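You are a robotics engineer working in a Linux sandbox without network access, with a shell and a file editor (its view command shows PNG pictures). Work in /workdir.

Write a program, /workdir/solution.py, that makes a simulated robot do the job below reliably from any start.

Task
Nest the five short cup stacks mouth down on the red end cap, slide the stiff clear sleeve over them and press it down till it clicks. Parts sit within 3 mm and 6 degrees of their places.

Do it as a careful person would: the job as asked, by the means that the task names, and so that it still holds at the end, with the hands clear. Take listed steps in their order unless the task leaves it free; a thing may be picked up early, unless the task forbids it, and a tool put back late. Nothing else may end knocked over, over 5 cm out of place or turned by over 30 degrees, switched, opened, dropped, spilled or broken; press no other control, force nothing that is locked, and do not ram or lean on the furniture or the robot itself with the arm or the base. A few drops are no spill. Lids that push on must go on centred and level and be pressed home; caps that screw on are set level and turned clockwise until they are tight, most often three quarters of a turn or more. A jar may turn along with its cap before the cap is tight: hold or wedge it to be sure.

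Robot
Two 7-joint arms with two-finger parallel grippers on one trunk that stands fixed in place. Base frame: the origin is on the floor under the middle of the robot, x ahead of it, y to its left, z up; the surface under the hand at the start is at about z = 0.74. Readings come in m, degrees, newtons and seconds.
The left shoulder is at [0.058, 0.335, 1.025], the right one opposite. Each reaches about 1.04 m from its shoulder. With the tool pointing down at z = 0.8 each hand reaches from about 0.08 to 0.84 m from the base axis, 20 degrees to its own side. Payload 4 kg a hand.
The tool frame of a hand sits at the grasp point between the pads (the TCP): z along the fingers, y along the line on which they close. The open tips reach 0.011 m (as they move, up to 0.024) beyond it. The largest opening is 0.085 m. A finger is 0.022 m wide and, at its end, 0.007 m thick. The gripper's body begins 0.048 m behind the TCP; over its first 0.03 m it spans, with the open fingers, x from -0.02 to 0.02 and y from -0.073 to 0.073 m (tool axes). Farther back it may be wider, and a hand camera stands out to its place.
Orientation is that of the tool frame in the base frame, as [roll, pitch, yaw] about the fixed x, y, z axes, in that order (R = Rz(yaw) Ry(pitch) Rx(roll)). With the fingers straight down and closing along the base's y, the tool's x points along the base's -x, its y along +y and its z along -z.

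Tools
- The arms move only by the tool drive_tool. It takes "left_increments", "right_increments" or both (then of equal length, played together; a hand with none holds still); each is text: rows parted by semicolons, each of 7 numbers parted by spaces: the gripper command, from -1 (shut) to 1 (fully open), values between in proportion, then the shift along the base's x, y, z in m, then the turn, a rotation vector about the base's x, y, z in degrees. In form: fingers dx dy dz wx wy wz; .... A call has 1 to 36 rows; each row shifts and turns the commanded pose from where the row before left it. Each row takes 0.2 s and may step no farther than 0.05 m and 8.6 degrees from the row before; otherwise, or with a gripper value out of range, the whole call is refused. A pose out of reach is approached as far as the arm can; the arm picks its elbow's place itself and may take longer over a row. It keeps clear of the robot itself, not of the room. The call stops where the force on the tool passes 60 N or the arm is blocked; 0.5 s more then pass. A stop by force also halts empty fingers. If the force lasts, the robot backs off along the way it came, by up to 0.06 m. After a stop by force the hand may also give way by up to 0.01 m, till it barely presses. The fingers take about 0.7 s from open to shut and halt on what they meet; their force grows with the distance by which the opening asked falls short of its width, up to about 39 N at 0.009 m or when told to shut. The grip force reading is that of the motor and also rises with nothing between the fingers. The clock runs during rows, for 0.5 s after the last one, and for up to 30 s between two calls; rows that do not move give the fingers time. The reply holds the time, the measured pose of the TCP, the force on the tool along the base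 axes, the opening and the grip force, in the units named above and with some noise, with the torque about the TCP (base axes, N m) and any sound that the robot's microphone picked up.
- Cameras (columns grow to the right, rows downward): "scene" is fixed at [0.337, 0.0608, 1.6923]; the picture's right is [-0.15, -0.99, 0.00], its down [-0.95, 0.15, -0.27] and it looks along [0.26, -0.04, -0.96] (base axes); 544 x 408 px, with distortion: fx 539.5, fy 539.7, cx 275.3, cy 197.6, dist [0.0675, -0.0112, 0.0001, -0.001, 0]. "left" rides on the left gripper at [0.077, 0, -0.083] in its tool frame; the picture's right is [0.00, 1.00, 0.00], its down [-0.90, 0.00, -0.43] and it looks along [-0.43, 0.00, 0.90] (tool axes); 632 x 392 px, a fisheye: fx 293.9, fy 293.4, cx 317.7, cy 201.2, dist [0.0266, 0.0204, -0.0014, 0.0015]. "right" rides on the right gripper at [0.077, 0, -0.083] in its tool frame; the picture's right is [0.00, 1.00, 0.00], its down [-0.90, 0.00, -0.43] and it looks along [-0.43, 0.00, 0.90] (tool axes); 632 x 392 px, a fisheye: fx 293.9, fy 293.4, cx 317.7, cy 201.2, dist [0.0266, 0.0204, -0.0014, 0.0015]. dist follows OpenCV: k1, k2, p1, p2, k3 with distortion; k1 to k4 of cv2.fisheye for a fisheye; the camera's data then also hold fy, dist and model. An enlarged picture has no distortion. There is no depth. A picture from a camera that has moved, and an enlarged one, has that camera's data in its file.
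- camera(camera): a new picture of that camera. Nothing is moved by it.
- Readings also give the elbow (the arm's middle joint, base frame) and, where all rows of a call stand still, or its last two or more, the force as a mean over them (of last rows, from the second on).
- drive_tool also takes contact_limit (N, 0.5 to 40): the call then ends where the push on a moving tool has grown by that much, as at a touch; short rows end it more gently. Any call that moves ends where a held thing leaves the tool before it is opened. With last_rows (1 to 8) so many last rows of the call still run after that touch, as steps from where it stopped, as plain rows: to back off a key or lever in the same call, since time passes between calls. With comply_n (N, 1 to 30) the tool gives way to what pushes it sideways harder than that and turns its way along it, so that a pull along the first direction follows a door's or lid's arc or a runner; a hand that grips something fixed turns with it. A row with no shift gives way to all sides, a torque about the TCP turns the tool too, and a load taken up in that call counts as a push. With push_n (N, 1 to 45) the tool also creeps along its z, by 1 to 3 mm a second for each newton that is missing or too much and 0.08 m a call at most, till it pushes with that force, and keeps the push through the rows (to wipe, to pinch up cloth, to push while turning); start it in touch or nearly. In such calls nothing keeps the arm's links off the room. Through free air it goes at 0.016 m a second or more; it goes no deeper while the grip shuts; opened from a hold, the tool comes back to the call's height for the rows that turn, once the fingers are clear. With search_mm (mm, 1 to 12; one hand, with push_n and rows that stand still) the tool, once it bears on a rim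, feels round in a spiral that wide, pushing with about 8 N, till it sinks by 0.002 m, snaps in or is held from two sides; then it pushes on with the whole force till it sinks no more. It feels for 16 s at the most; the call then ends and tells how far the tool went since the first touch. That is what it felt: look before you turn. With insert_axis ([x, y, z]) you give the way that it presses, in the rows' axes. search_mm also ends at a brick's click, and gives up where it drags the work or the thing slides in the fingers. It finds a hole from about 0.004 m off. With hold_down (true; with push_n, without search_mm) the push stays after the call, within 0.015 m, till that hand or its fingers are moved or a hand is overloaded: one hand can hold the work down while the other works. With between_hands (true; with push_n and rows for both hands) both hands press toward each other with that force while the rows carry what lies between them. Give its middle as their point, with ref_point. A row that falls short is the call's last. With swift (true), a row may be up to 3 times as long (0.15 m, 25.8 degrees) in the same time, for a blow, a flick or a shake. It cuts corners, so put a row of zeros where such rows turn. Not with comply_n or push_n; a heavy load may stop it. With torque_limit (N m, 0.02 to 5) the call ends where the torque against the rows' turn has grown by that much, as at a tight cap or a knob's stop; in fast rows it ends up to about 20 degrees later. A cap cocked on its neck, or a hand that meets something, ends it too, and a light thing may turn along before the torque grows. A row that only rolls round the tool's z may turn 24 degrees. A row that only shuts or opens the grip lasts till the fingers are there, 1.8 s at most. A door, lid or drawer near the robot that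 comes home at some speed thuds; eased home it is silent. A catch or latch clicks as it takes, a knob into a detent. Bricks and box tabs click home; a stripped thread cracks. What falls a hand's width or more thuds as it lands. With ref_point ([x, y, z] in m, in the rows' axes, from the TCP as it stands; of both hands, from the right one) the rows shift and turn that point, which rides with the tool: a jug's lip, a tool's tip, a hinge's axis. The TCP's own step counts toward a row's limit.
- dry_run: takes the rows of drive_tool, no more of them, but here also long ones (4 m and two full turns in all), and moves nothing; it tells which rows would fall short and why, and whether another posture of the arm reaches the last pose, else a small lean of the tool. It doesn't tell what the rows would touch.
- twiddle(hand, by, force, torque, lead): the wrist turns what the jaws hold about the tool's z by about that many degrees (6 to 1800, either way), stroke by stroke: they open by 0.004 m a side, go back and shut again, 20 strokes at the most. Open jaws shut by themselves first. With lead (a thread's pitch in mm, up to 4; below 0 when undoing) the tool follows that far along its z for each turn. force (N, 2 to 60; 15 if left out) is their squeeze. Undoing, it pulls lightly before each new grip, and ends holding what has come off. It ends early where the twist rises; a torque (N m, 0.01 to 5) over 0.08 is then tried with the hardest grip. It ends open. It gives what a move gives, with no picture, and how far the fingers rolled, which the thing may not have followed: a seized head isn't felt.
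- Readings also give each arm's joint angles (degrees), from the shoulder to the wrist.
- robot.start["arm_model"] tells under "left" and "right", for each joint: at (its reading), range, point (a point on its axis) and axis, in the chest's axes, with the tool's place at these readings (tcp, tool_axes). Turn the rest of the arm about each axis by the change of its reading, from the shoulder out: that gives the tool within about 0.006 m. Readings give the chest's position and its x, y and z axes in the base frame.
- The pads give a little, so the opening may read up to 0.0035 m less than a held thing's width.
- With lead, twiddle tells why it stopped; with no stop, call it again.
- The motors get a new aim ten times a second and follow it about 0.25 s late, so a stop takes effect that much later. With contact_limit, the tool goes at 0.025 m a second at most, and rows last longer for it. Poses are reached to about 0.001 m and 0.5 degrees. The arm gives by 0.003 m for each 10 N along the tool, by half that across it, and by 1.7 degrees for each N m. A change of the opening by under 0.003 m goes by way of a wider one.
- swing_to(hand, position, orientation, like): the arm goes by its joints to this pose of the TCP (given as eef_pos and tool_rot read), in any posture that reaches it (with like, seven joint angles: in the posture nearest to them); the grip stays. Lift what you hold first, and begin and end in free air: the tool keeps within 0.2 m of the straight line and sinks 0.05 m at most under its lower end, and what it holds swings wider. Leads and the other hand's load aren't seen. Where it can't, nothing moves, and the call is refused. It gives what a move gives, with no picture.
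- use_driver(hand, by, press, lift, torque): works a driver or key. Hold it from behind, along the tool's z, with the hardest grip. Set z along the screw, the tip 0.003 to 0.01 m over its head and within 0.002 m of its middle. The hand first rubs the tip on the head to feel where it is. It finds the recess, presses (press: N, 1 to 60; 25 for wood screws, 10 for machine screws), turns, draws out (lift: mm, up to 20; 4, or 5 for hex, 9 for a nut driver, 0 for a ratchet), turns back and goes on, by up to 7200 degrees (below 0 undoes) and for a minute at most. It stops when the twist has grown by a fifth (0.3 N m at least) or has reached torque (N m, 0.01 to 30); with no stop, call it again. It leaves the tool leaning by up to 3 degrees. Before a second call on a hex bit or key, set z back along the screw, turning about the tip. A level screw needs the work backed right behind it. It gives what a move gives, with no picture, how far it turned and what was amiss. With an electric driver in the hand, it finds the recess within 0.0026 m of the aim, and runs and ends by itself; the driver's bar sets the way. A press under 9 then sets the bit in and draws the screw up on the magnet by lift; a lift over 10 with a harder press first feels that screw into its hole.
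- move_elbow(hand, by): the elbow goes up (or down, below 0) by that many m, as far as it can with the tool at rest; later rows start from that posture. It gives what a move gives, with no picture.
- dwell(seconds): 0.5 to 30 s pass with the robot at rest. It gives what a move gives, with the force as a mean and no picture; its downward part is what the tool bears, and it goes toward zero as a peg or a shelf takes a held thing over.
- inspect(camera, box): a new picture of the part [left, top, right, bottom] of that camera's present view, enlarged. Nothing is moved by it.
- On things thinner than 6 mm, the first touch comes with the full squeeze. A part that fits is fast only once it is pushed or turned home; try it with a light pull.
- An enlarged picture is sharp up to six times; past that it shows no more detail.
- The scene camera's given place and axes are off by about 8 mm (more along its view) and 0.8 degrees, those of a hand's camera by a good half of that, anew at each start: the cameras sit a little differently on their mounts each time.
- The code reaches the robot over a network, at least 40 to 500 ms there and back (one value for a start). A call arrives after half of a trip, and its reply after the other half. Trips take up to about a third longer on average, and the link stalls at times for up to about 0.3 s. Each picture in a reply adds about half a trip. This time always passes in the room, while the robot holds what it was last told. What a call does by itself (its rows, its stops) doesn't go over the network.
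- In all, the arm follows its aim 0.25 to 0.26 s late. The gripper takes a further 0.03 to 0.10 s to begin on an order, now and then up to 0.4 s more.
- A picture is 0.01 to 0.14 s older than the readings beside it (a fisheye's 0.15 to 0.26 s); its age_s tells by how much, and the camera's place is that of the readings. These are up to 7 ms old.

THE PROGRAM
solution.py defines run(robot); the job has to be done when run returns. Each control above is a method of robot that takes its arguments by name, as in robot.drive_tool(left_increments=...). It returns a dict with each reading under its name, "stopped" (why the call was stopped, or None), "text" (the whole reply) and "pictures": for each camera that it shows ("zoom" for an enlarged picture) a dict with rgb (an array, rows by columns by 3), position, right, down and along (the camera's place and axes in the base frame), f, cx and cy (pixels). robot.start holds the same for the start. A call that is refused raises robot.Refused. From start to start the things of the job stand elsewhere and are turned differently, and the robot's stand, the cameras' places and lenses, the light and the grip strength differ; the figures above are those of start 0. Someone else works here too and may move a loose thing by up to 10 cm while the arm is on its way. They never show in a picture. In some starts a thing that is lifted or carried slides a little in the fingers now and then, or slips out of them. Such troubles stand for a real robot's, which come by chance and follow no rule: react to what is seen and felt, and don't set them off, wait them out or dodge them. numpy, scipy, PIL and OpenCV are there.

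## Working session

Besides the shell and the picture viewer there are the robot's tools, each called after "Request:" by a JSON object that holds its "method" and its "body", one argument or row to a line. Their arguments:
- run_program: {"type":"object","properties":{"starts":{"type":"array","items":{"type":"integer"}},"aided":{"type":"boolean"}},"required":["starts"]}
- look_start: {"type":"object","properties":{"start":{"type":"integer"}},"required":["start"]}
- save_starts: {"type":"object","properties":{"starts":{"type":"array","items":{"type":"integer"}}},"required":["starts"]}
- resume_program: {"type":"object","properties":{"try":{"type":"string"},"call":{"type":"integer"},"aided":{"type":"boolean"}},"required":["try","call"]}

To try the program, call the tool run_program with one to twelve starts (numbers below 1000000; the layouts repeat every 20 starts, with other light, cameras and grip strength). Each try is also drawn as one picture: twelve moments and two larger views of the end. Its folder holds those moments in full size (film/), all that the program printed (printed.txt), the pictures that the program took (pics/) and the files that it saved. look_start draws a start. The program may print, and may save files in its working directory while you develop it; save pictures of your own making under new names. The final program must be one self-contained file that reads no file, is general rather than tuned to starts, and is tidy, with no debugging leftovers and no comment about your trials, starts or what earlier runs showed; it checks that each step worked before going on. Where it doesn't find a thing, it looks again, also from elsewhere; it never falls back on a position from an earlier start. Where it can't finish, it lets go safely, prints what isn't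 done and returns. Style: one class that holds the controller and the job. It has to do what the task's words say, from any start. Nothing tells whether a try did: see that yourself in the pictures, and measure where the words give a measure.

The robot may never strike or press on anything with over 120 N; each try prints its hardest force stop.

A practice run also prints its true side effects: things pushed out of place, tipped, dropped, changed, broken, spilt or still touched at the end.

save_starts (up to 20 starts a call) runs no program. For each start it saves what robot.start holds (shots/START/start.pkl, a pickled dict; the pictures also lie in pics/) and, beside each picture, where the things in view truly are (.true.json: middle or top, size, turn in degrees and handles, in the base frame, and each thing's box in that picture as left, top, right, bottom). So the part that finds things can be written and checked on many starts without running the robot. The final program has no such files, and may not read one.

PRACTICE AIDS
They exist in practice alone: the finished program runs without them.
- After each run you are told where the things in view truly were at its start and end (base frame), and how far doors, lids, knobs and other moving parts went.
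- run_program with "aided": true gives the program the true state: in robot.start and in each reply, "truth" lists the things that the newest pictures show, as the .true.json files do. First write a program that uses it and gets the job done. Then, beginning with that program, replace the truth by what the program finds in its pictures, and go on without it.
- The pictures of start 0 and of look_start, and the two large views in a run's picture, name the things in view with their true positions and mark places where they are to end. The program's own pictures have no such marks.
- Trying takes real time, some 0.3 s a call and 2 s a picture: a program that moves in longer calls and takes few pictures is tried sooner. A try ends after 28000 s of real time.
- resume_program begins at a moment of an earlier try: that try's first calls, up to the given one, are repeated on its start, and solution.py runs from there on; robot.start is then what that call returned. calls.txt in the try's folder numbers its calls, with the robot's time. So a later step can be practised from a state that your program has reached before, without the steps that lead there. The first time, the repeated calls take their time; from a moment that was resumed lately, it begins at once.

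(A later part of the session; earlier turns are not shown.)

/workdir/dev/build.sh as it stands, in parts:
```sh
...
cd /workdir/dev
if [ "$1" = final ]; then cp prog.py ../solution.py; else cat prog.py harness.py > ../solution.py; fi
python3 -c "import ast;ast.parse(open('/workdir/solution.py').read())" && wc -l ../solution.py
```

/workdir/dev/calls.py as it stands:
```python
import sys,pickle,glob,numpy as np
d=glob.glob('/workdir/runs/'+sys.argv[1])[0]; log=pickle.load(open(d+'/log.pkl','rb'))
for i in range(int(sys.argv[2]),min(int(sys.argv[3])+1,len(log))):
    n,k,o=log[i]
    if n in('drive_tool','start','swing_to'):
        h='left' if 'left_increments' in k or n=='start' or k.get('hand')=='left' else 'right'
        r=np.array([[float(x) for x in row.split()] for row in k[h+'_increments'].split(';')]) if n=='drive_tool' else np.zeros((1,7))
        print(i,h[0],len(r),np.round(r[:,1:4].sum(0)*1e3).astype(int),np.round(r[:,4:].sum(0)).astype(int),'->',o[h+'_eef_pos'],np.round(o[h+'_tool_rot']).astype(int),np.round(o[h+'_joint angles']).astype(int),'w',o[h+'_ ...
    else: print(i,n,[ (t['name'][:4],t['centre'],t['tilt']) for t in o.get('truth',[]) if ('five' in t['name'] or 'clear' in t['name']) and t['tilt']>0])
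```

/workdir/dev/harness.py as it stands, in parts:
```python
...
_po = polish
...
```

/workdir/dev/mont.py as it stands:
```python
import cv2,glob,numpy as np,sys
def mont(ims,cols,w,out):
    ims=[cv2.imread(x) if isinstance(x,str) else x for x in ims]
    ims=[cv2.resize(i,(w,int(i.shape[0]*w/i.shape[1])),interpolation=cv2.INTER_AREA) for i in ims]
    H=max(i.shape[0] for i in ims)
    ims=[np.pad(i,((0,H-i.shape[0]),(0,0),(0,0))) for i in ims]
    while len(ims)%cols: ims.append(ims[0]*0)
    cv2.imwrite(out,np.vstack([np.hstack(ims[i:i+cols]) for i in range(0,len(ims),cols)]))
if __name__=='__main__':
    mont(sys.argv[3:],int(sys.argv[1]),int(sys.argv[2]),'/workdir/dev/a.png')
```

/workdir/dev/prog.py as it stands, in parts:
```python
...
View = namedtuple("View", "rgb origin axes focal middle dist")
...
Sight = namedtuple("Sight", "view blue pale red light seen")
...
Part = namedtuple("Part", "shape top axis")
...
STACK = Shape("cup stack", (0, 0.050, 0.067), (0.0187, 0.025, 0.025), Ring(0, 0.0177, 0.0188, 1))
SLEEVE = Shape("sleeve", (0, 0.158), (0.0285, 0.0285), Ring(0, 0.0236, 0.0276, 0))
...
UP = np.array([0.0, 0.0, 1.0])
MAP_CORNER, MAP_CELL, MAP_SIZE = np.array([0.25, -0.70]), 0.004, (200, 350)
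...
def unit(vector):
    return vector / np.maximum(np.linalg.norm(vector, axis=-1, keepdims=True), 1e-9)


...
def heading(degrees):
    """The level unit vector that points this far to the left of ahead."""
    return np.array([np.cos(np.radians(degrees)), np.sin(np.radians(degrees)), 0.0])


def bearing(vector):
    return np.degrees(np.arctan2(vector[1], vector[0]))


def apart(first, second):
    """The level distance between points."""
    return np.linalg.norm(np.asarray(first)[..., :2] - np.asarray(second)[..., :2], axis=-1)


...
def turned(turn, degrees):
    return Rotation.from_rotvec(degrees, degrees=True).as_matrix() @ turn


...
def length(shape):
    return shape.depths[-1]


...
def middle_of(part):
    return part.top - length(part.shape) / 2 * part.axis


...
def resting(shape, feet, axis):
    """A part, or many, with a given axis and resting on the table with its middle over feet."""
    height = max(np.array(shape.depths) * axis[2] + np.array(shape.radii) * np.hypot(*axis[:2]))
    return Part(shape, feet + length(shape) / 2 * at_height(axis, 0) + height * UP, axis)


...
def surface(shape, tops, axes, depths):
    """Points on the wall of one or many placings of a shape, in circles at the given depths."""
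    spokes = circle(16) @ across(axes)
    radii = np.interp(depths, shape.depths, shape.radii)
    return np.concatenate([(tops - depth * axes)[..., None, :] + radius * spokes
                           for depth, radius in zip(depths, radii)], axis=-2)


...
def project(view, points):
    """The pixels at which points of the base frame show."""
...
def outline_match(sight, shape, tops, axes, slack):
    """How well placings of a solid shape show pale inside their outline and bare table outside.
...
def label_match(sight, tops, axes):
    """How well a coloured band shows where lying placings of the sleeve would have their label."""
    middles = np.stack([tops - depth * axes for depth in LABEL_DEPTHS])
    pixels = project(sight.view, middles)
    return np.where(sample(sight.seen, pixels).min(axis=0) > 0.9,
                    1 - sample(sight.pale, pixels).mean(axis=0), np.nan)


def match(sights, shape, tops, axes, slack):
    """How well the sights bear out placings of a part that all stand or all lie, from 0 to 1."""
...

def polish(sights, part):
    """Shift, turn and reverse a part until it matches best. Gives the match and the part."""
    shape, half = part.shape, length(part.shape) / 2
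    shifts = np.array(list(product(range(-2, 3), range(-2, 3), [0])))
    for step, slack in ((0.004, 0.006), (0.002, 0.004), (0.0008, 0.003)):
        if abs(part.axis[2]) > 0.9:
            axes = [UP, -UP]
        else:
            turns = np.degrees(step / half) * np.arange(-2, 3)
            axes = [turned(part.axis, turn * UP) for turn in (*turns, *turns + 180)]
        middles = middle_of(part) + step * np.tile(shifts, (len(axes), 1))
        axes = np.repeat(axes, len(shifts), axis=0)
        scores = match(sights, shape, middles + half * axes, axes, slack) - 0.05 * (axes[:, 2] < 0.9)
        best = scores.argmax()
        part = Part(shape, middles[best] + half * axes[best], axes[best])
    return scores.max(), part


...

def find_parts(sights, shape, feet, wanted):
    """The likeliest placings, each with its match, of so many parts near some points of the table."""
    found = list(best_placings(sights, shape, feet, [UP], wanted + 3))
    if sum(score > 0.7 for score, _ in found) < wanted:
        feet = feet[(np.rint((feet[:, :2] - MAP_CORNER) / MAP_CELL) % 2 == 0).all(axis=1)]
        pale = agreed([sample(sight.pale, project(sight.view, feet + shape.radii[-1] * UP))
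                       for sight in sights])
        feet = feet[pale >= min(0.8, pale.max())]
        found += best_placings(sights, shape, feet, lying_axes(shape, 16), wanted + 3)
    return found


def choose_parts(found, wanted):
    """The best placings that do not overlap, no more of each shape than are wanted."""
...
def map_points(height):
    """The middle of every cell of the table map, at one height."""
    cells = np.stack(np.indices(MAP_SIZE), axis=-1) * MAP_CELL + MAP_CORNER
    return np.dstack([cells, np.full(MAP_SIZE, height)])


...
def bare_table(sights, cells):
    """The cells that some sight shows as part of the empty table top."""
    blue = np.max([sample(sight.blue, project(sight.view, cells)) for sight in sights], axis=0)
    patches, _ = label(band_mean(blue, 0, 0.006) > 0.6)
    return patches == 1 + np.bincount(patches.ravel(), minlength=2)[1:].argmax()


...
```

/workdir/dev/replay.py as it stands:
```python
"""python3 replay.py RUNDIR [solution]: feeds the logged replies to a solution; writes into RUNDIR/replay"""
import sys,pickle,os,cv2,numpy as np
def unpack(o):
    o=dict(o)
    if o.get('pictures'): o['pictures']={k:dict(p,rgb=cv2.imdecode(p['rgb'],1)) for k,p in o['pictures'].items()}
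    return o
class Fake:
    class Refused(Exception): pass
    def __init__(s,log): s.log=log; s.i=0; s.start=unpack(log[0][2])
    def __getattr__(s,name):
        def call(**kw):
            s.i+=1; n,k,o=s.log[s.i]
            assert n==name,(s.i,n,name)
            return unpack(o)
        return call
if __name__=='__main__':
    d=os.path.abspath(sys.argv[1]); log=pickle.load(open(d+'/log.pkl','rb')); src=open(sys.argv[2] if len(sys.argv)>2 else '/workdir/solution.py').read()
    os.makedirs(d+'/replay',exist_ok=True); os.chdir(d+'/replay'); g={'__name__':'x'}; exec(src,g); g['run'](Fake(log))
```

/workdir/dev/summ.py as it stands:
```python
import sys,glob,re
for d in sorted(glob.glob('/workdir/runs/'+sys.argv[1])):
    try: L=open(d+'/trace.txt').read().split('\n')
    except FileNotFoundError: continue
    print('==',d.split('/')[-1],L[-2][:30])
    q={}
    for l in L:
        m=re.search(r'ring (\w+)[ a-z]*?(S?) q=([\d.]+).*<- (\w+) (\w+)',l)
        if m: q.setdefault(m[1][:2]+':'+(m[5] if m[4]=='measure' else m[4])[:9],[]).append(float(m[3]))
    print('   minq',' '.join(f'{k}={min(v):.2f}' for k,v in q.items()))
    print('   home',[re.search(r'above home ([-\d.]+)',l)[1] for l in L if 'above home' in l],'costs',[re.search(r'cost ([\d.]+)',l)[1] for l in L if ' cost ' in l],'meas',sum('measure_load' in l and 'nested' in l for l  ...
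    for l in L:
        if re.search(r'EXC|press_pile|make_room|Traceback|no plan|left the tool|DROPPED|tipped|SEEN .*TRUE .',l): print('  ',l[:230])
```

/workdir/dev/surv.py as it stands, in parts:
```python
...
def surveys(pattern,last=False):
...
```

```bash
cd /workdir; python3 dev/calls.py '013_start0' 398 412 | cut -c1-330; python3 - <<'E'
import pickle
log=pickle.load(open('/workdir/runs/013_start0/log.pkl','rb'))
for i in (403,405,406): print(i,log[i][0],log[i][2]['text'][:700]); print(log[i][1] if log[i][0]=='dry_run' else '')
E
python3 dev/summ.py '013_start[159]' | cut -c1-260 | head -60
```

```text
398 l 5 [123 -30   1] [  0 -10   0] -> [0.6908, 0.1179, 1.0591] [-180  -35    0] [ 33  28  14  77  10  43 -28] w 0.0851 0.0   
399 camera [('five', [0.55, 0.072, 0.763], 98), ('five', [0.751, 0.014, 0.763], 99)]
400 l 5 [ -91 -103   -1] [0 5 0] -> [0.5979, 0.012, 1.057] [-180  -30    0] [ 49  27  15  77  14  52 -43] w 0.0851 0.1   
401 camera [('five', [0.55, 0.072, 0.763], 98), ('five', [0.751, 0.014, 0.763], 99)]
402 l 14 [-168  458   11] [ 0 27  0] -> [0.4324, 0.4699, 1.0689] [-180   -3    0] [ 0 10 26 92 -6 76 27] w 0.0851 0.1   
403 dry_run [('five', [0.55, 0.072, 0.763], 98), ('five', [0.751, 0.014, 0.763], 99)]
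404 l 11 [  59 -355 -121] [-17 -50 -34] -> [0.4891, 0.1154, 0.9464] [180 -55 -36] [  37   20   27  144 -142   44  157] w 0.0641 0.0   
405 l 5 [   3    0 -149] [0 0 0] -> [0.4935, 0.1148, 0.8963] [180 -55 -36] [  18   30    4  145 -157   52  176] w 0.0641 0.1   
406 l 4 [ -2   1 -98] [0 0 0] -> [0.4952, 0.1143, 0.8861] [179 -55 -36] [  18   32    4  145 -157   53  176] w 0.0641 0.2   
407 l 4 [0 0 0] [0 0 0] -> [0.4951, 0.1144, 0.8863] [179 -55 -36] [  18   32    4  145 -157   53  176] w 0.0641 0.1   
408 l 4 [ 0  0 20] [0 0 0] -> [0.4947, 0.1137, 0.9068] [179 -55 -36] [  24   28   10  144 -152   49  170] w 0.0641 0.0   
409 l 3 [ 0  0 42] [0 0 0] -> [0.4944, 0.1112, 0.9482] [179 -55 -36] [  26   19   12  142 -147   39  162] w 0.0641 0.1   
410 l 11 [-64 359 120] [17 50 33] -> [0.4273, 0.4752, 1.0694] [180  -3   0] [-8 10 18 92 -4 76 27] w 0.0851 0.0   
411 l 2 [ 3 -5 -1] [0 0 0] -> [0.4306, 0.4684, 1.0691] [180  -3   0] [-7 10 18 92 -4 76 25] w 0.0851 0.1   
412 l 15 [ 239 -484 -121] [ -9 -33 -29] -> [0.6736, -0.0128, 0.9476] [-180  -36  -30] [30 37  1 84 -2 23  2] w 0.0851 0.0   
403 dry_run every row is in reach
{'left_increments': '1.00000 0.09912 -0.38362 -0.12049 -16.60230 -50.34256 -33.64374; 1.00000 0.00000 0.00000 -0.18480 -0.00000 -0.00000 0.00000; 1.00000 0.00000 0.00000 0.07000 -0.00000 -0.00000 0.00000; 1.00000 -0.00897 0.10076 0.00480 82.81543 54.01465 -30.93603; 1.00000 0.00000 0.00000 -0.05000 0.00000 0.00000 0.00000; 1.00000 0.00000 0.00000 0.16000 0.00000 0.00000 0.00000'}
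405 drive_tool time: 817.4
left_eef_pos: [0.4935, 0.1148, 0.8963]
left_tool_rot: [179.5, -55.0, -35.7]
left_ft_force: [-1.0, -0.1, -0.5]
left_wrist_torque: [-0.03, 0.01, -0.01]
left_grip_width: 0.0641
left_grasp_force: 0.1
left_joint angles: [18.4, 30.4, 3.5, 145.1, -156.6, 51.5, 175.5]
left_elbow: [0.2655, 0.2693, 1.3866]
left hand out of reach, approached as far as the arm can: row 2 (row 2: joint 4, 7 at its end (1 is at the shoulder); short by 0.026 m and 0.0 degrees)
right_eef_pos: [0.4314, -0.4676, 1.0668]
right_tool_rot: [-179.5, -2.9, -0.1]
right_ft_force: [0.4, -0.4, -0.8]
right_wrist_torque: [-0.01, -0.02, -0.01]
right_grip_width: 0.0852
right_grasp_force: 0.0
right_joint angles: [-12.1, 10.0, 11

406 drive_tool time: 818.4
left_eef_pos: [0.4952, 0.1143, 0.8861]
left_tool_rot: [179.2, -54.6, -35.5]
left_ft_force: [0.0, -0.4, -0.5]
left_wrist_torque: [-0.01, -0.03, -0.02]
left_grip_width: 0.0641
left_grasp_force: 0.2
left_joint angles: [18.5, 32.5, 3.9, 144.8, -156.6, 52.8, 175.7]
left_elbow: [0.2755, 0.2651, 1.3799]
left hand out of reach, approached as far as the arm can: row 1 (row 1: joint 4, 7 at its end (1 is at the shoulder); short by 0.021 m and 0.0 degrees)
right_eef_pos: [0.4313, -0.4677, 1.0667]
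right_tool_rot: [-179.5, -2.9, -0.1]
right_ft_force: [-0.2, 0.0, 0.0]
right_wrist_torque: [-0.02, 0.0, 0.02]
right_grip_width: 0.0852
right_grasp_force: 0.0
right_joint angles: [-12.1, 10.0, 11.8, 

== 013_start1 [382 838.0] cpu 89.25832576799
   minq en:find_cap=0.96 en:calibrate=0.92 fi:straddle=0.83 fi:pick=0.72 en:inspect_p=1.00 fi:measure_l=0.69 fi:inspect_p=0.86 cl:straddle=0.78 cl:pick=0.69 mo:measure_l=0.91 cl:measure_l=0.65 cl:inspect_p=0.95
   home ['0.7', '0.7', '-0.9', '3.3', '0.6', '0.9'] costs ['0.7', '0.7', '0.0', '0.0', '0.0', '8.5', '0.2', '8.7', '0.2', '0.4'] meas 6
   [ 65 138.2]    DROPPED cup stack row 3 of 5 on 0
   [ 65 138.2]    EXC RuntimeError('dropped on purpose')
   [ 97 208.1]    SEEN c[635 158 762]@161/-0.1 n=6 TRUE f[0.634, 0.157, 0.763]/99
   [200 417.8]    no plan
   [202 422.5]    tipped [-9.4  3.2 -1.3] -> [573.2 287.  806.1] [ 0.  0. 10.] grip 0.017 z [ 7.8 -2.7 -5.7] [-2.8  6.1 -7.4] x [ 5.4 -1.9  8.2] [ 3.1 -6.8 -6.7]
   [247 525.0]    DROPPED cup stack row 2 of 5 on 4
   [247 525.0]    EXC RuntimeError('dropped on purpose')
   [280 599.1]    SEEN c[622 177 762]@147/-0.1 n=2 TRUE f[0.621, 0.176, 0.763]/98
   [280 599.1]    no plan
   [282 622.0]    tipped [-8.3  5.4 -1.3] -> [573.2 287.  806.1] [ 0.  0. 10.] grip 0.017 z [ 6.9 -4.4 -5.7] [-2.8  6.1 -7.4] x [ 4.8 -3.1  8.2] [ 3.1 -6.8 -6.7]
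== 013_start5 [881 2167.7] cpu 724.941104827
   minq en:find_cap=0.93 en:calibrate=0.86 fi:straddle=0.79 fi:pick=0.67 fi:measure_l=0.56 fi:inspect_p=0.79 cl:straddle=0.77 cl:pick=0.65 cl:inspect_p=0.42
   home ['1.3', '4.2', '0.1', '23.3', '8.0'] costs ['0.9', '0.8', '0.2', '0.0', '0.2', '10.5', '0.0', '8.6', '0.2', '8.2', '0.2', '0.2'] meas 5
   [115 213.7]    DROPPED cup stack row 2 of 5 on 2
   [115 213.7]    EXC RuntimeError('dropped on purpose')
   [148 275.3]    SEEN c[591  23 761]@133/-0.1 n=4 TRUE f[0.591, 0.022, 0.763]/99
   [190 366.3]    DROPPED cup stack row 3 of 5 on 3
   [190 366.3]    EXC RuntimeError('dropped on purpose')
   [222 425.6]    SEEN c[591  23 761]@134/-0.1 c[ 579 -129  761]@-102/-0.1 n=3 TRUE f[0.591, 0.022, 0.763]/99 f[0.578, -0.129, 0.763]/99
   [222 425.6]    no plan
   [224 447.0]    tipped [-2.  -9.7 -1.3] -> [ 522.6 -267.3  805.5] [ 0.  0. 10.] grip 0.017 z [ 1.5  7.2 -6.8] [-2.8 -7.1 -6.4] x [1.4 6.7 7.3] [ 2.4  6.  -7.7]
   [267 533.4]    SEEN c[591  23 761]@133/-0.1 n=3 TRUE f[0.591, 0.022, 0.763]/99
   [292 591.1]    no plan
   [294 595.4]    tipped [-6.8  7.3 -1.3] -> [522.6 137.2 805.5] [ 0.  0. 10.] grip 0.017 z [ 5.6 -6.  -5.7] [-0.8  6.6 -7.4] x [ 3.9 -4.2  8.2] [ 0.9 -7.4 -6.7]
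   [341 693.0]    DROPPED cup stack row 1 of 5 on 4
   [341 693.0]    EXC RuntimeError('dropped on purpose')
   [373 753.7]    SEEN c[558  36 761]@148/-0.1 n=2 TRUE f[0.559, 0.035, 0.763]/99
   [373 753.7]    no plan
   [375 777.6]    tipped [-8.4  5.3 -1.3] -> [522.6 137.2 805.5] [ 0.  0. 10.] grip 0.017 z [ 7.  -4.4 -5.7] [-0.8  6.6 -7.4] x [ 4.8 -3.   8.2] [ 0.9 -7.4 -6.7]
   [450 931.5]    DROPPED sleeve row 3 of 5 on 5
   [450 931.5]    EXC RuntimeError('dropped on purpose')
   [483 994.5]    SEEN  n=0 TRUE s[0.668, -0.171, 0.779]/99
   [483 994.5]    EXC RuntimeError('a sleeve is missing')
   [516 1083.3]    SEEN  n=0 TRUE s[0.668, -0.171, 0.779]/99
   [516 1083.3]    EXC RuntimeError('a sleeve is missing')
   [549 1185.3]    SEEN  n=0 TRUE s[0.668, -0.171, 0.779]/99
   [549 1185.3]    EXC RuntimeError('a sleeve is missing')
   [581 1284.4]    SEEN  n=0 TRUE s[0.668, -0.171, 0.779]/99
   [581 1284.4]    EXC RuntimeError('a sleeve is missing')
   [613 1380.6]    SEEN  n=0 TRUE s[0.668, -0.171, 0.779]/99
   [613 1380.6]    EXC RuntimeError('a sleeve is missing')
   [646 1474.5]    SEEN  n=0 TRUE s[0.668, -0.171, 0.779]/99
   [646 1474.5]    EXC RuntimeError('a sleeve is missing')
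   [678 1564.9]    SEEN  n=0 TRUE s[0.668, -0.171, 0.779]/99
   [678 1564.9]    EXC RuntimeError('a sleeve is missing')
   [711 1667.8]    SEEN  n=0 TRUE s[0.668, -0.171, 0.779]/99
   [711 1667.8]    EXC RuntimeError('a sleeve is missing')
   [743 1767.8]    SEEN  n=0 TRUE s[0.668, -0.171, 0.779]/99
   [743 1767.8]    EXC RuntimeError('a sleeve is missing')
   [777 1871.1]    SEEN  n=0 TRUE s[0.668, -0.171, 0.779]/99
   [777 1871.1]    EXC RuntimeError('a sleeve is missing')
   [810 1966.1]    SEEN  n=0 TRUE s[0.668, -0.171, 0.779]/99
   [810 1966.1]    EXC RuntimeError('a sleeve is missing')
   [842 2051.0]    SEEN  n=0 TRUE s[0.668, -0.171, 0.779]/99
   [842 2051.0]    EXC RuntimeError('a sleeve is missing')
   [875 2137.3]    SEEN  n=0 TRUE s[0.668, -0.171, 0.779]/99
   [875 2137.3]    EXC RuntimeError('a sleeve is missing')
```

```bash
cd /workdir; ls runs/013_start5 runs/013_start5/film; ls runs/013_start5/pics | wc -l
```

```text
runs/013_start5:
calls.txt
film
film.png
log.pkl
pics
printed.txt
rings.pkl
solution.py
trace.txt

runs/013_start5/film:
00_0s.png
01_59s.png
02_115s.png
03_184s.png
04_296s.png
05_471s.png
06_736s.png
07_911s.png
08_1129s.png
09_1438s.png
10_1799s.png
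11_2168s.png
640
```

View /workdir/runs/013_start5/film.png

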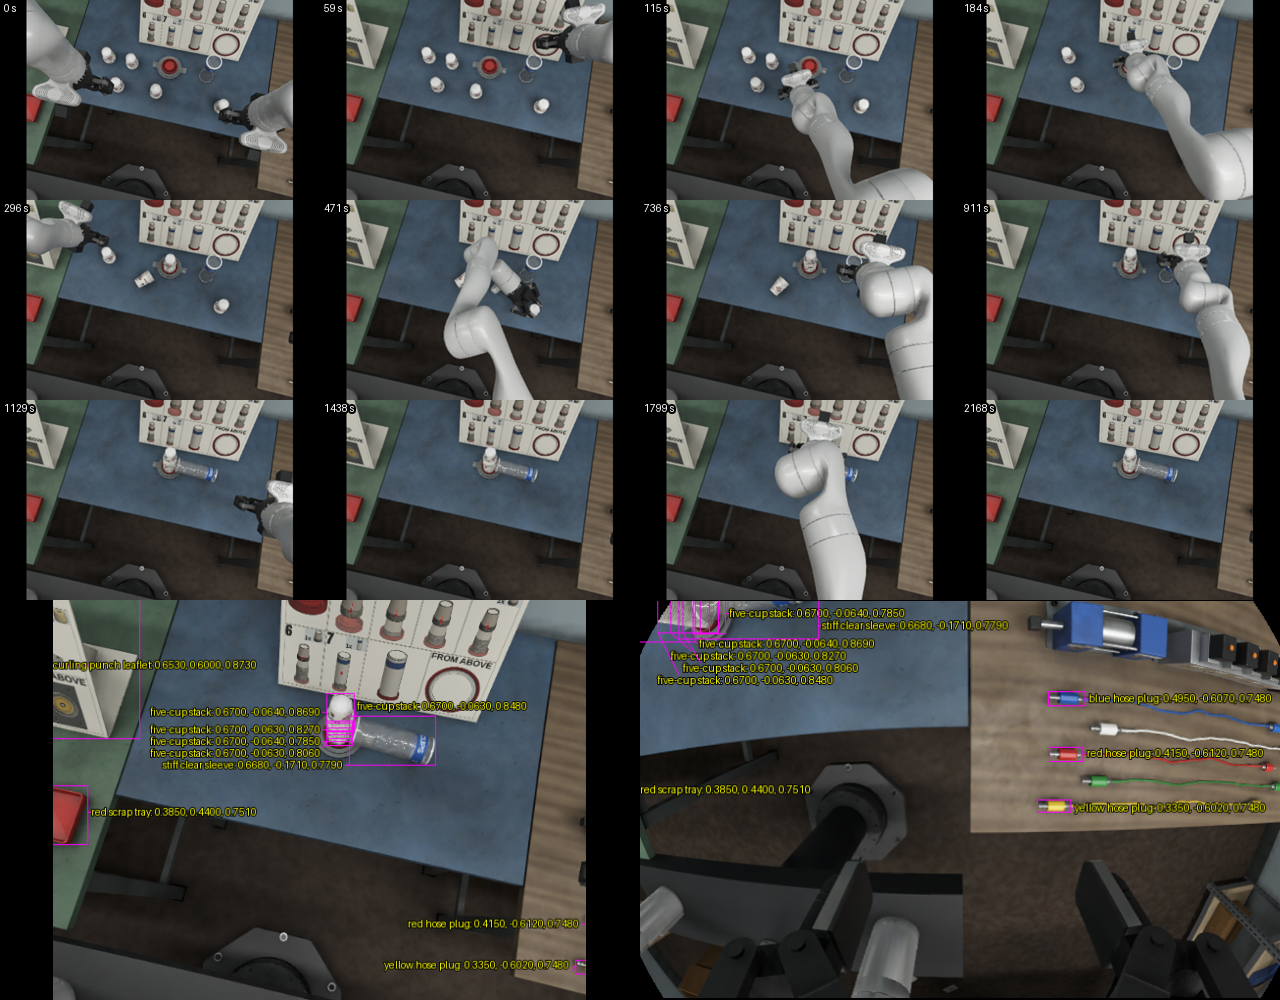

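```bash
cd /workdir; grep -n "cand" runs/013_start5/trace.txt | tail -32; python3 - <<'E'
import pickle
log=pickle.load(open('/workdir/runs/013_start5/log.pkl','rb'))
for i in range(len(log)-1,0,-1):
    t=[x for x in log[i][2].get('truth',[]) or [] if 'clear' in x['name']]
    if t: print(t); break
E
```

```text
758:[842 2051.0]    cand cup stack 0.23 [777.  62. 806.] [0. 0. 1.]
759:[842 2051.0]    cand cup stack 0.10 [ 670. -170.  806.] [0. 0. 1.]
760:[842 2051.0]    cand sleeve 0.18 [1017.  179.  897.] [0. 0. 1.]
761:[842 2051.0]    cand sleeve 0.16 [485. 147. 897.] [0. 0. 1.]
762:[842 2051.0]    cand sleeve 0.14 [1015.  137.  897.] [0. 0. 1.]
763:[842 2051.0]    cand sleeve 0.12 [470. 359. 897.] [0. 0. 1.]
764:[842 2051.0]    cand sleeve 0.31 [ 671. -287.  767.] [-0. -1.  0.]
765:[842 2051.0]    cand sleeve 0.37 [ 667. -250.  767.] [-0.1 -1.   0. ]
766:[842 2051.0]    cand sleeve 0.28 [781. 125. 767.] [0. 1. 0.]
767:[842 2051.0]    cand sleeve 0.24 [727. -70. 767.] [0.4 0.9 0. ]
780:[862 2107.3]    cand cup stack 0.02 [ 674. -170.  806.] [0. 0. 1.]
781:[862 2107.3]    cand cup stack 0.08 [ 676. -134.  806.] [0. 0. 1.]
782:[862 2107.3]    cand cup stack 0.23 [778.  62. 806.] [0. 0. 1.]
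783:[862 2107.3]    cand sleeve 0.13 [ 660. -268.  897.] [0. 0. 1.]
784:[862 2107.3]    cand sleeve 0.12 [586. 293. 897.] [0. 0. 1.]
785:[862 2107.3]    cand sleeve 0.12 [1025.  159.  897.] [0. 0. 1.]
786:[862 2107.3]    cand sleeve 0.14 [586. 405. 897.] [0. 0. 1.]
787:[862 2107.3]    cand sleeve 0.31 [ 664. -298.  767.] [-0.1 -1.   0. ]
788:[862 2107.3]    cand sleeve 0.28 [727. -70. 767.] [0.4 0.9 0. ]
789:[862 2107.3]    cand sleeve 0.39 [ 667. -250.  767.] [-0.1 -1.   0. ]
790:[862 2107.3]    cand sleeve 0.27 [ 785. -373.  767.] [ 0.1 -1.   0. ]
791:[875 2137.3]    cand cup stack 0.16 [ 673. -132.  806.] [0. 0. 1.]
792:[875 2137.3]    cand cup stack 0.23 [778.  62. 806.] [0. 0. 1.]
793:[875 2137.3]    cand cup stack 0.09 [ 672. -170.  806.] [0. 0. 1.]
794:[875 2137.3]    cand sleeve 0.15 [1018.  180.  897.] [0. 0. 1.]
795:[875 2137.3]    cand sleeve 0.15 [998. 111. 897.] [0. 0. 1.]
796:[875 2137.3]    cand sleeve 0.12 [470. 360. 897.] [0. 0. 1.]
797:[875 2137.3]    cand sleeve 0.12 [ 654. -165.  897.] [0. 0. 1.]
798:[875 2137.3]    cand sleeve 0.31 [ 672. -283.  767.] [-0. -1.  0.]
799:[875 2137.3]    cand sleeve 0.28 [781. 125. 767.] [0. 1. 0.]
800:[875 2137.3]    cand sleeve 0.37 [ 667. -250.  767.] [-0.1 -1.   0. ]
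801:[875 2137.3]    cand sleeve 0.25 [727. -70. 767.] [0.4 0.9 0. ]
[{'name': 'stiff clear sleeve', 'centre': [0.668, -0.171, 0.779], 'size': [0.057, 0.057, 0.158], 'yaw': -17.0, 'tilt': 99, 'foot_top_z': [0.73, 0.829]}]
```

```bash
cd /workdir/dev; cp prog.py prog_v2.py; python3 - <<'E'
import re
s=open('prog.py').read()
old=s[s.index("def polish(sights, part):"):s.index("def find_parts(")]
new='''def polish(sights, shape, foot, axis):
    """Shift, turn, reverse and prop up a part until it matches best. Gives the match and the part."""
    shifts, level = np.array(list(product(range(-2, 3), range(-2, 3), [0]))), axis[2]
    for step, slack, tipping in ((0.004, 0.006, False), (0.005, 0.006, True), (0.002, 0.004, False),
                                 (0.002, 0.004, True), (0.0008, 0.003, False)):
        angles = 2 * step / length(shape) * np.arange(-2, 3)
        if abs(level) > 0.9:
            axes = [UP, -UP]
        elif tipping:
            axes = unit(axis + angles[:, None] * UP)
        else:
            axes = [turned(axis, np.degrees(angle) * UP) for angle in (*angles, *angles + np.pi)]
        feet = foot + min(step, 0.004) * shifts
        tops = np.concatenate([resting(shape, feet, axis).top for axis in axes])
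        axes = np.repeat(axes, len(feet), axis=0)
        oddness = 0.05 * (axes[:, 2] < 0.9) + 0.3 * np.abs(np.abs(axes[:, 2]) - abs(level))
        scores = match(sights, shape, tops, axes, slack) - oddness
        foot, axis = feet[scores.argmax() % len(feet)], axes[scores.argmax()]
    return scores.max(), resting(shape, foot, axis)


def best_placings(sights, shape, feet, axes, count):
    """The best few placings, each with its match, among some axes over some points of the table."""
    scores = np.array([match(sights, shape, resting(shape, feet, axis).top,
                             np.tile(axis, (len(feet), 1)), 0.007) for axis in axes])
    for _ in range(count):
        way, place = np.unravel_index(scores.argmax(), scores.shape)
        yield polish(sights, shape, feet[place], axes[way])
        scores[:, apart(feet, feet[place]) < 0.04] = -1


'''
s=s.replace(old,new)
open('prog.py','w').write(s)
h=open('harness.py').read()
h=h.replace("def polish(sights, part):\n    s, p = _po(sights, part);","def polish(*a):\n    s, p = _po(*a);")
open('harness.py','w').write(h)
E
cat > t7.py <<'E'
import pickle
from surv import *
S=[x for p in ('011_start8','012*') for x in surveys(p,last=True)]+[x for x in surveys('009_start107')][1:2]
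S+=[x for p in ('008*','009*') for x in list(surveys(p))[:2] if x[0]!='009_start107'][:4]
S+=list(surveys('013_start0'))[1:7:2]+list(surveys('013_start1'))[1:5:2]+list(surveys('013_start5'))[2:9:2]
print([(x[0],x[1]) for x in S])
pickle.dump([(n,c,[tuple(s._replace(view=tuple(s.view))) for s in si],cap,t) for n,c,si,cap,t in S],open('/tmp/surv.pkl','wb'))
E
cat > t8.py <<'E'
import pickle,time,sys
from prog import *
import prog
np.set_printoptions(precision=2,suppress=True,linewidth=200)
S=pickle.load(open('/tmp/surv.pkl','rb'))
kind=lambda p:'S' if p.axis[2]>.9 else 'I' if p.axis[2]<-.9 else 'L'
for n,c,si,cap,T in S[int(sys.argv[1]):int(sys.argv[2])]:
    sights=[Sight(View(*s[0]),*s[1:]) for s in si]
    T=[t for t in T if apart(t['centre'],cap)>0.03 and t['centre'][2]>0.7]
    cells=map_points(cap[2]-0.025); t=time.time()
    bare=bare_table(sights,cells); near=(distance_transform_edt(~bare)*MAP_CELL<0.045)&(apart(cells,cap)>0.05)
    W={STACK:sum('five' in t['name'] for t in T),SLEEVE:1}
    C=find_parts(sights,STACK,cells[near&~bare],W[STACK])+find_parts(sights,SLEEVE,cells[near],1); parts=choose_parts(C,W)
    print(n,c,'%.1fs'%(time.time()-t),len(parts),'of',len(T)); used=set(); out=[]
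    for t in T:
        sh=STACK if 'five' in t['name'] else SLEEVE
        cs=[(s,p) for s,p in C if p.shape is sh and apart(middle_of(p),t['centre'])<0.035]; used|={id(p) for s,p in cs}
        got=[p for p in parts if p.shape is sh and apart(middle_of(p),t['centre'])<0.035]
        if t['tilt']>2 or len(got)!=1 or kind(got[0])!='S': print('  ',t['name'][:4],t['tilt'],' '.join(f'{kind(p)}{s:.2f}' for s,p in sorted(cs,key=lambda e:-e[0])),'|',[(kind(p),np.round((middle_of(p)-t['centre'])*1e3),round(bearing(p.axis)),round(np.degrees(np.arccos(p.axis[2])))) for p in got])
        else: out.append(max(s for s,p in cs))
    print('   standing min %.2f'%min(out,default=9),'false',' '.join(f'{p.shape.name[0]}{kind(p)}{s:.2f}' for s,p in sorted(C,key=lambda e:-e[0]) if id(p) not in used)[:50])
E
python3 t7.py; (python3 t8.py 0 10 > /tmp/a.txt &  python3 t8.py 10 30 > /tmp/b.txt; wait); cat /tmp/a.txt /tmp/b.txt
```

```text
[('011_start8', 119), ('012_start11', 117), ('012_start13', 116), ('012_start16', 117), ('012_start2', 98), ('012_start3', 118), ('012_start5', 120), ('009_start107', 119), ('008_start100', 40), ('008_start111', 40), ('009_start102', 39), ('009_start103', 40), ('013_start0', 73), ('013_start0', 221), ('013_start0', 304), ('013_start1', 71), ('013_start1', 253), ('013_start5', 196), ('013_start5', 311), ('013_start5', 391), ('013_start5', 489)]
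011_start8 119 14.6s 6 of 6
   five 98 L0.91 S0.13 | [('L', array([ 2.,  0., -1.]), -130, 97)]
   five 98 L0.77 S0.19 | [('L', array([1., 2., 2.]), 135, 104)]
   stif 90 L0.78 S0.14 | [('L', array([1., 1., 1.]), 68, 89)]
   standing min 0.91 false cL0.44 sL0.40 cL0.38 sL0.36 cL0.33 cL0.31 sL0.28 c
012_start11 117 14.2s 5 of 5
   five 99 L0.77 | [('L', array([1., 1., 0.]), 44, 101)]
   stif 90 L0.79 | [('L', array([ 1., -1.,  0.]), 94, 91)]
   standing min 0.75 false cL0.58 sL0.38 sL0.37 cS0.36 sL0.35 cL0.32 cL0.32 c
012_start13 116 15.5s 6 of 6
   five 99 L0.93 S0.37 | [('L', array([ 2.,  1., -1.]), -66, 97)]
   five 99 L0.90 S0.12 | [('L', array([ 0.,  1., -1.]), -153, 97)]
   stif 90 L0.83 | [('L', array([ 2., -0., -0.]), -135, 90)]
   standing min 0.97 false cL0.63 sL0.55 cL0.46 sL0.37 cL0.36 cL0.34 sL0.34 c
012_start16 117 14.4s 6 of 6
   five 99 L0.85 | [('L', array([0., 0., 0.]), -161, 101)]
   five 99 L0.88 S-0.09 | [('L', array([ 0.,  1., -1.]), -46, 97)]
   stif 90 L0.78 | [('L', array([0., 1., 1.]), -179, 91)]
   standing min 0.96 false cL0.56 sL0.49 sL0.44 cL0.44 cL0.38 cL0.36 cL0.35 s
012_start2 98 14.6s 6 of 6
   five 99 L0.67 S-0.03 | [('L', array([ 1.,  0., -1.]), 155, 97)]
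   stif 90 L0.68 | [('L', array([1., 0., 0.]), 159, 91)]
   standing min 0.91 false sL0.49 cL0.48 cL0.44 cL0.37 sL0.35 cL0.35 cL0.31 s
012_start3 118 15.5s 6 of 6
   five 99 L0.91 S0.51 | [('L', array([ 1.,  1., -1.]), 91, 97)]
   five 99 L0.91 S0.30 | [('L', array([ 2.,  1., -1.]), 112, 97)]
   stif 90 L0.77 | [('L', array([1., 1., 1.]), -91, 89)]
   standing min 0.76 false cL0.62 sL0.56 cS0.44 sL0.43 sL0.33 cL0.32 cL0.30 c
012_start5 120 14.8s 6 of 6
   five 99 L0.86 S-0.04 | [('L', array([-0.,  1., -2.]), -155, 97)]
   five 98 L0.93 S0.24 | [('L', array([ 1.,  1., -2.]), 68, 97)]
   stif 90 L0.84 | [('L', array([ 1., -0.,  1.]), 136, 89)]
   standing min 0.83 false sL0.45 sL0.41 cL0.33 cL0.32 sL0.31 cL0.31 cL0.30 c
009_start107 119 9.5s 4 of 4
   five 98 L0.68 S-0.01 | [('L', array([ 2.,  2., -1.]), 50, 97)]
   standing min 0.85 false cL0.38 cL0.35 cL0.28 cS0.23 cL0.22 cS0.21 cS0.19 c
008_start100 40 5.8s 6 of 6
   standing min 0.83 false cS0.26 cS0.24 cS0.22 sS0.17 sS0.17 sS0.14
008_start111 40 6.3s 6 of 6
   standing min 0.83 false cS0.30 cS0.26 cS0.25 sS0.14 sS0.14 sS0.12
009_start102 39 5.6s 6 of 6
   standing min 0.94 false cS0.29 cS0.26 cS0.24 sS0.17 sS0.13 sS0.13
009_start103 40 5.7s 6 of 6
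   standing min 0.76 false cS0.29 cS0.27 cS0.25 sS0.16 sS0.15 sS0.13
013_start0 73 9.1s 6 of 6
   five 99 L0.46 S0.27 | [('L', array([ 1.,  3., -2.]), 104, 97)]
   standing min 0.84 false cL0.35 cL0.32 cL0.28 cL0.27 cS0.23 cS0.23 cL0.23 c
013_start0 221 8.8s 4 of 4
   five 98 L0.88 S-0.11 | [('L', array([ 1.,  1., -2.]), 166, 97)]
   five 99 L0.93 | [('L', array([ 1.,  1., -2.]), 112, 97)]
   five 99 L0.48 S0.25 | [('L', array([ 1.,  3., -2.]), 104, 97)]
   standing min 0.82 false cL0.35 cL0.30 cS0.24 cS0.24 cL0.24 cS0.23 cS0.20 s
013_start0 304 9.5s 4 of 4
   five 99 L0.93 | [('L', array([ 1.,  1., -2.]), 112, 97)]
   five 99 L0.46 S0.25 | [('L', array([ 1.,  2., -2.]), 107, 97)]
   standing min 0.83 false cL0.34 cL0.29 cL0.26 cS0.24 cS0.23 cS0.22 cS0.20 c
013_start1 71 9.5s 6 of 6
   five 99 L0.89 S-0.14 | [('L', array([ 1.,  1., -1.]), 161, 97)]
   standing min 0.92 false cL0.34 cL0.31 cS0.31 cL0.31 cL0.28 cS0.25 cS0.23 c
013_start1 253 8.4s 2 of 2
   five 98 L0.85 S-0.13 | [('L', array([ 1.,  1., -1.]), 146, 97)]
   standing min 0.90 false cL0.36 cL0.35 cL0.32 cS0.29 cS0.23 cS0.19 sS0.17 s
013_start5 196 9.4s 3 of 3
   five 99 L0.92 S-0.19 | [('L', array([-0.,  1., -2.]), 134, 97)]
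   five 99 L0.93 S0.35 | [('L', array([ 0.,  0., -2.]), -101, 97)]
   standing min 0.89 false cL0.33 cL0.32 cL0.32 cS0.30 cS0.26 cS0.23 sS0.17 s
013_start5 311 5.9s 2 of 2
   standing min 0.84 false cS0.23 cS0.23 sS0.19 cS0.18 sS0.15 sS0.13
013_start5 391 5.4s 2 of 2
   standing min 0.87 false cS0.27 cS0.23 sS0.19 cS0.19 sS0.18 sS0.14
013_start5 489 9.6s 0 of 1
   stif 99 L0.40 | []
   standing min 9.00 false sL0.32 sL0.32 sL0.31 cS0.23 sS0.14 sI0.14 sS0.12 c
```

```bash
cd /workdir/dev; cat > t9.py <<'E'
import pickle,sys
from prog import *
from mont import mont
S=pickle.load(open('/tmp/surv.pkl','rb'))
ims=[]
def crop(s,part,k=6,h=38,raw=True):
    c=project(s.view,middle_of(part)).astype(int)
    im=s.view.rgb[...,::-1].astype(float) if raw else np.dstack([s.blue,s.pale,0.5*(1-s.seen)])*255
    im=np.pad(im,((100,100),(100,100),(0,0))); x,y=np.clip(c,-20,[650,410])+100
    cr=cv2.resize(im[y-h:y+h,x-h:x+h].astype(np.uint8),None,fx=k,fy=k,interpolation=0)
    p=(project(s.view,surface(*part,part.shape.depths))-[x-100-h,y-100-h]+0.5)*k
    cv2.polylines(cr,[cv2.convexHull(p.astype(np.int32))],True,(0,0,255),1); return cr
n,c,si,cap,T=S[20]; sights=[Sight(View(*s[0]),*s[1:]) for s in si]
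ax=unit(np.array([-0.02,-0.988,-0.156])); P=Part(SLEEVE,np.array([0.668, -0.171, 0.779])+0.079*ax,ax)
for raw in (1,0): ims+=[crop(s,P,3,70,raw) for s in sights]
for s in sights: print(outline_match(s,SLEEVE,P.top[None],P.axis[None],0.003),label_match(s,P.top[None],P.axis[None]))
n,c,si,cap,T=S[13]; sights=[Sight(View(*s[0]),*s[1:]) for s in si]
ax=unit(heading(104)-0.13*UP); P=Part(STACK,np.array([0.751, 0.014, 0.763])+0.0335*ax,ax)
for raw in (1,0): ims+=[crop(s,P,5,42,raw) for s in sights]
for s in sights: print(outline_match(s,STACK,P.top[None],P.axis[None],0.003))
mont(ims,6,300,'a.png')
E
python3 t9.py
```

```text
(array([0.38943958], dtype=float32), array([0.2396328], dtype=float32)) [1.]
(array([0.3423251], dtype=float32), array([0.1968474], dtype=float32)) [1.]
(array([0.60016775], dtype=float32), array([0.14738226], dtype=float32)) [0.6666666]
(array([0.3954668], dtype=float32), array([0.1357832], dtype=float32)) [0.]
(array([0.5209466], dtype=float32), array([0.06092164], dtype=float32)) [0.]
(array([0.48310775], dtype=float32), array([0.09475446], dtype=float32)) [0.03743738]
(array([0.3596475], dtype=float32), array([0.03982319], dtype=float32))
(array([0.35400712], dtype=float32), array([0.07945446], dtype=float32))
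(array([0.46955705], dtype=float32), array([0.0137411], dtype=float32))
(array([0.07323647], dtype=float32), array([0.01164288], dtype=float32))
(array([0.16328526], dtype=float32), array([0.01958672], dtype=float32))
(array([0.43512225], dtype=float32), array([0.12445062], dtype=float32))
```

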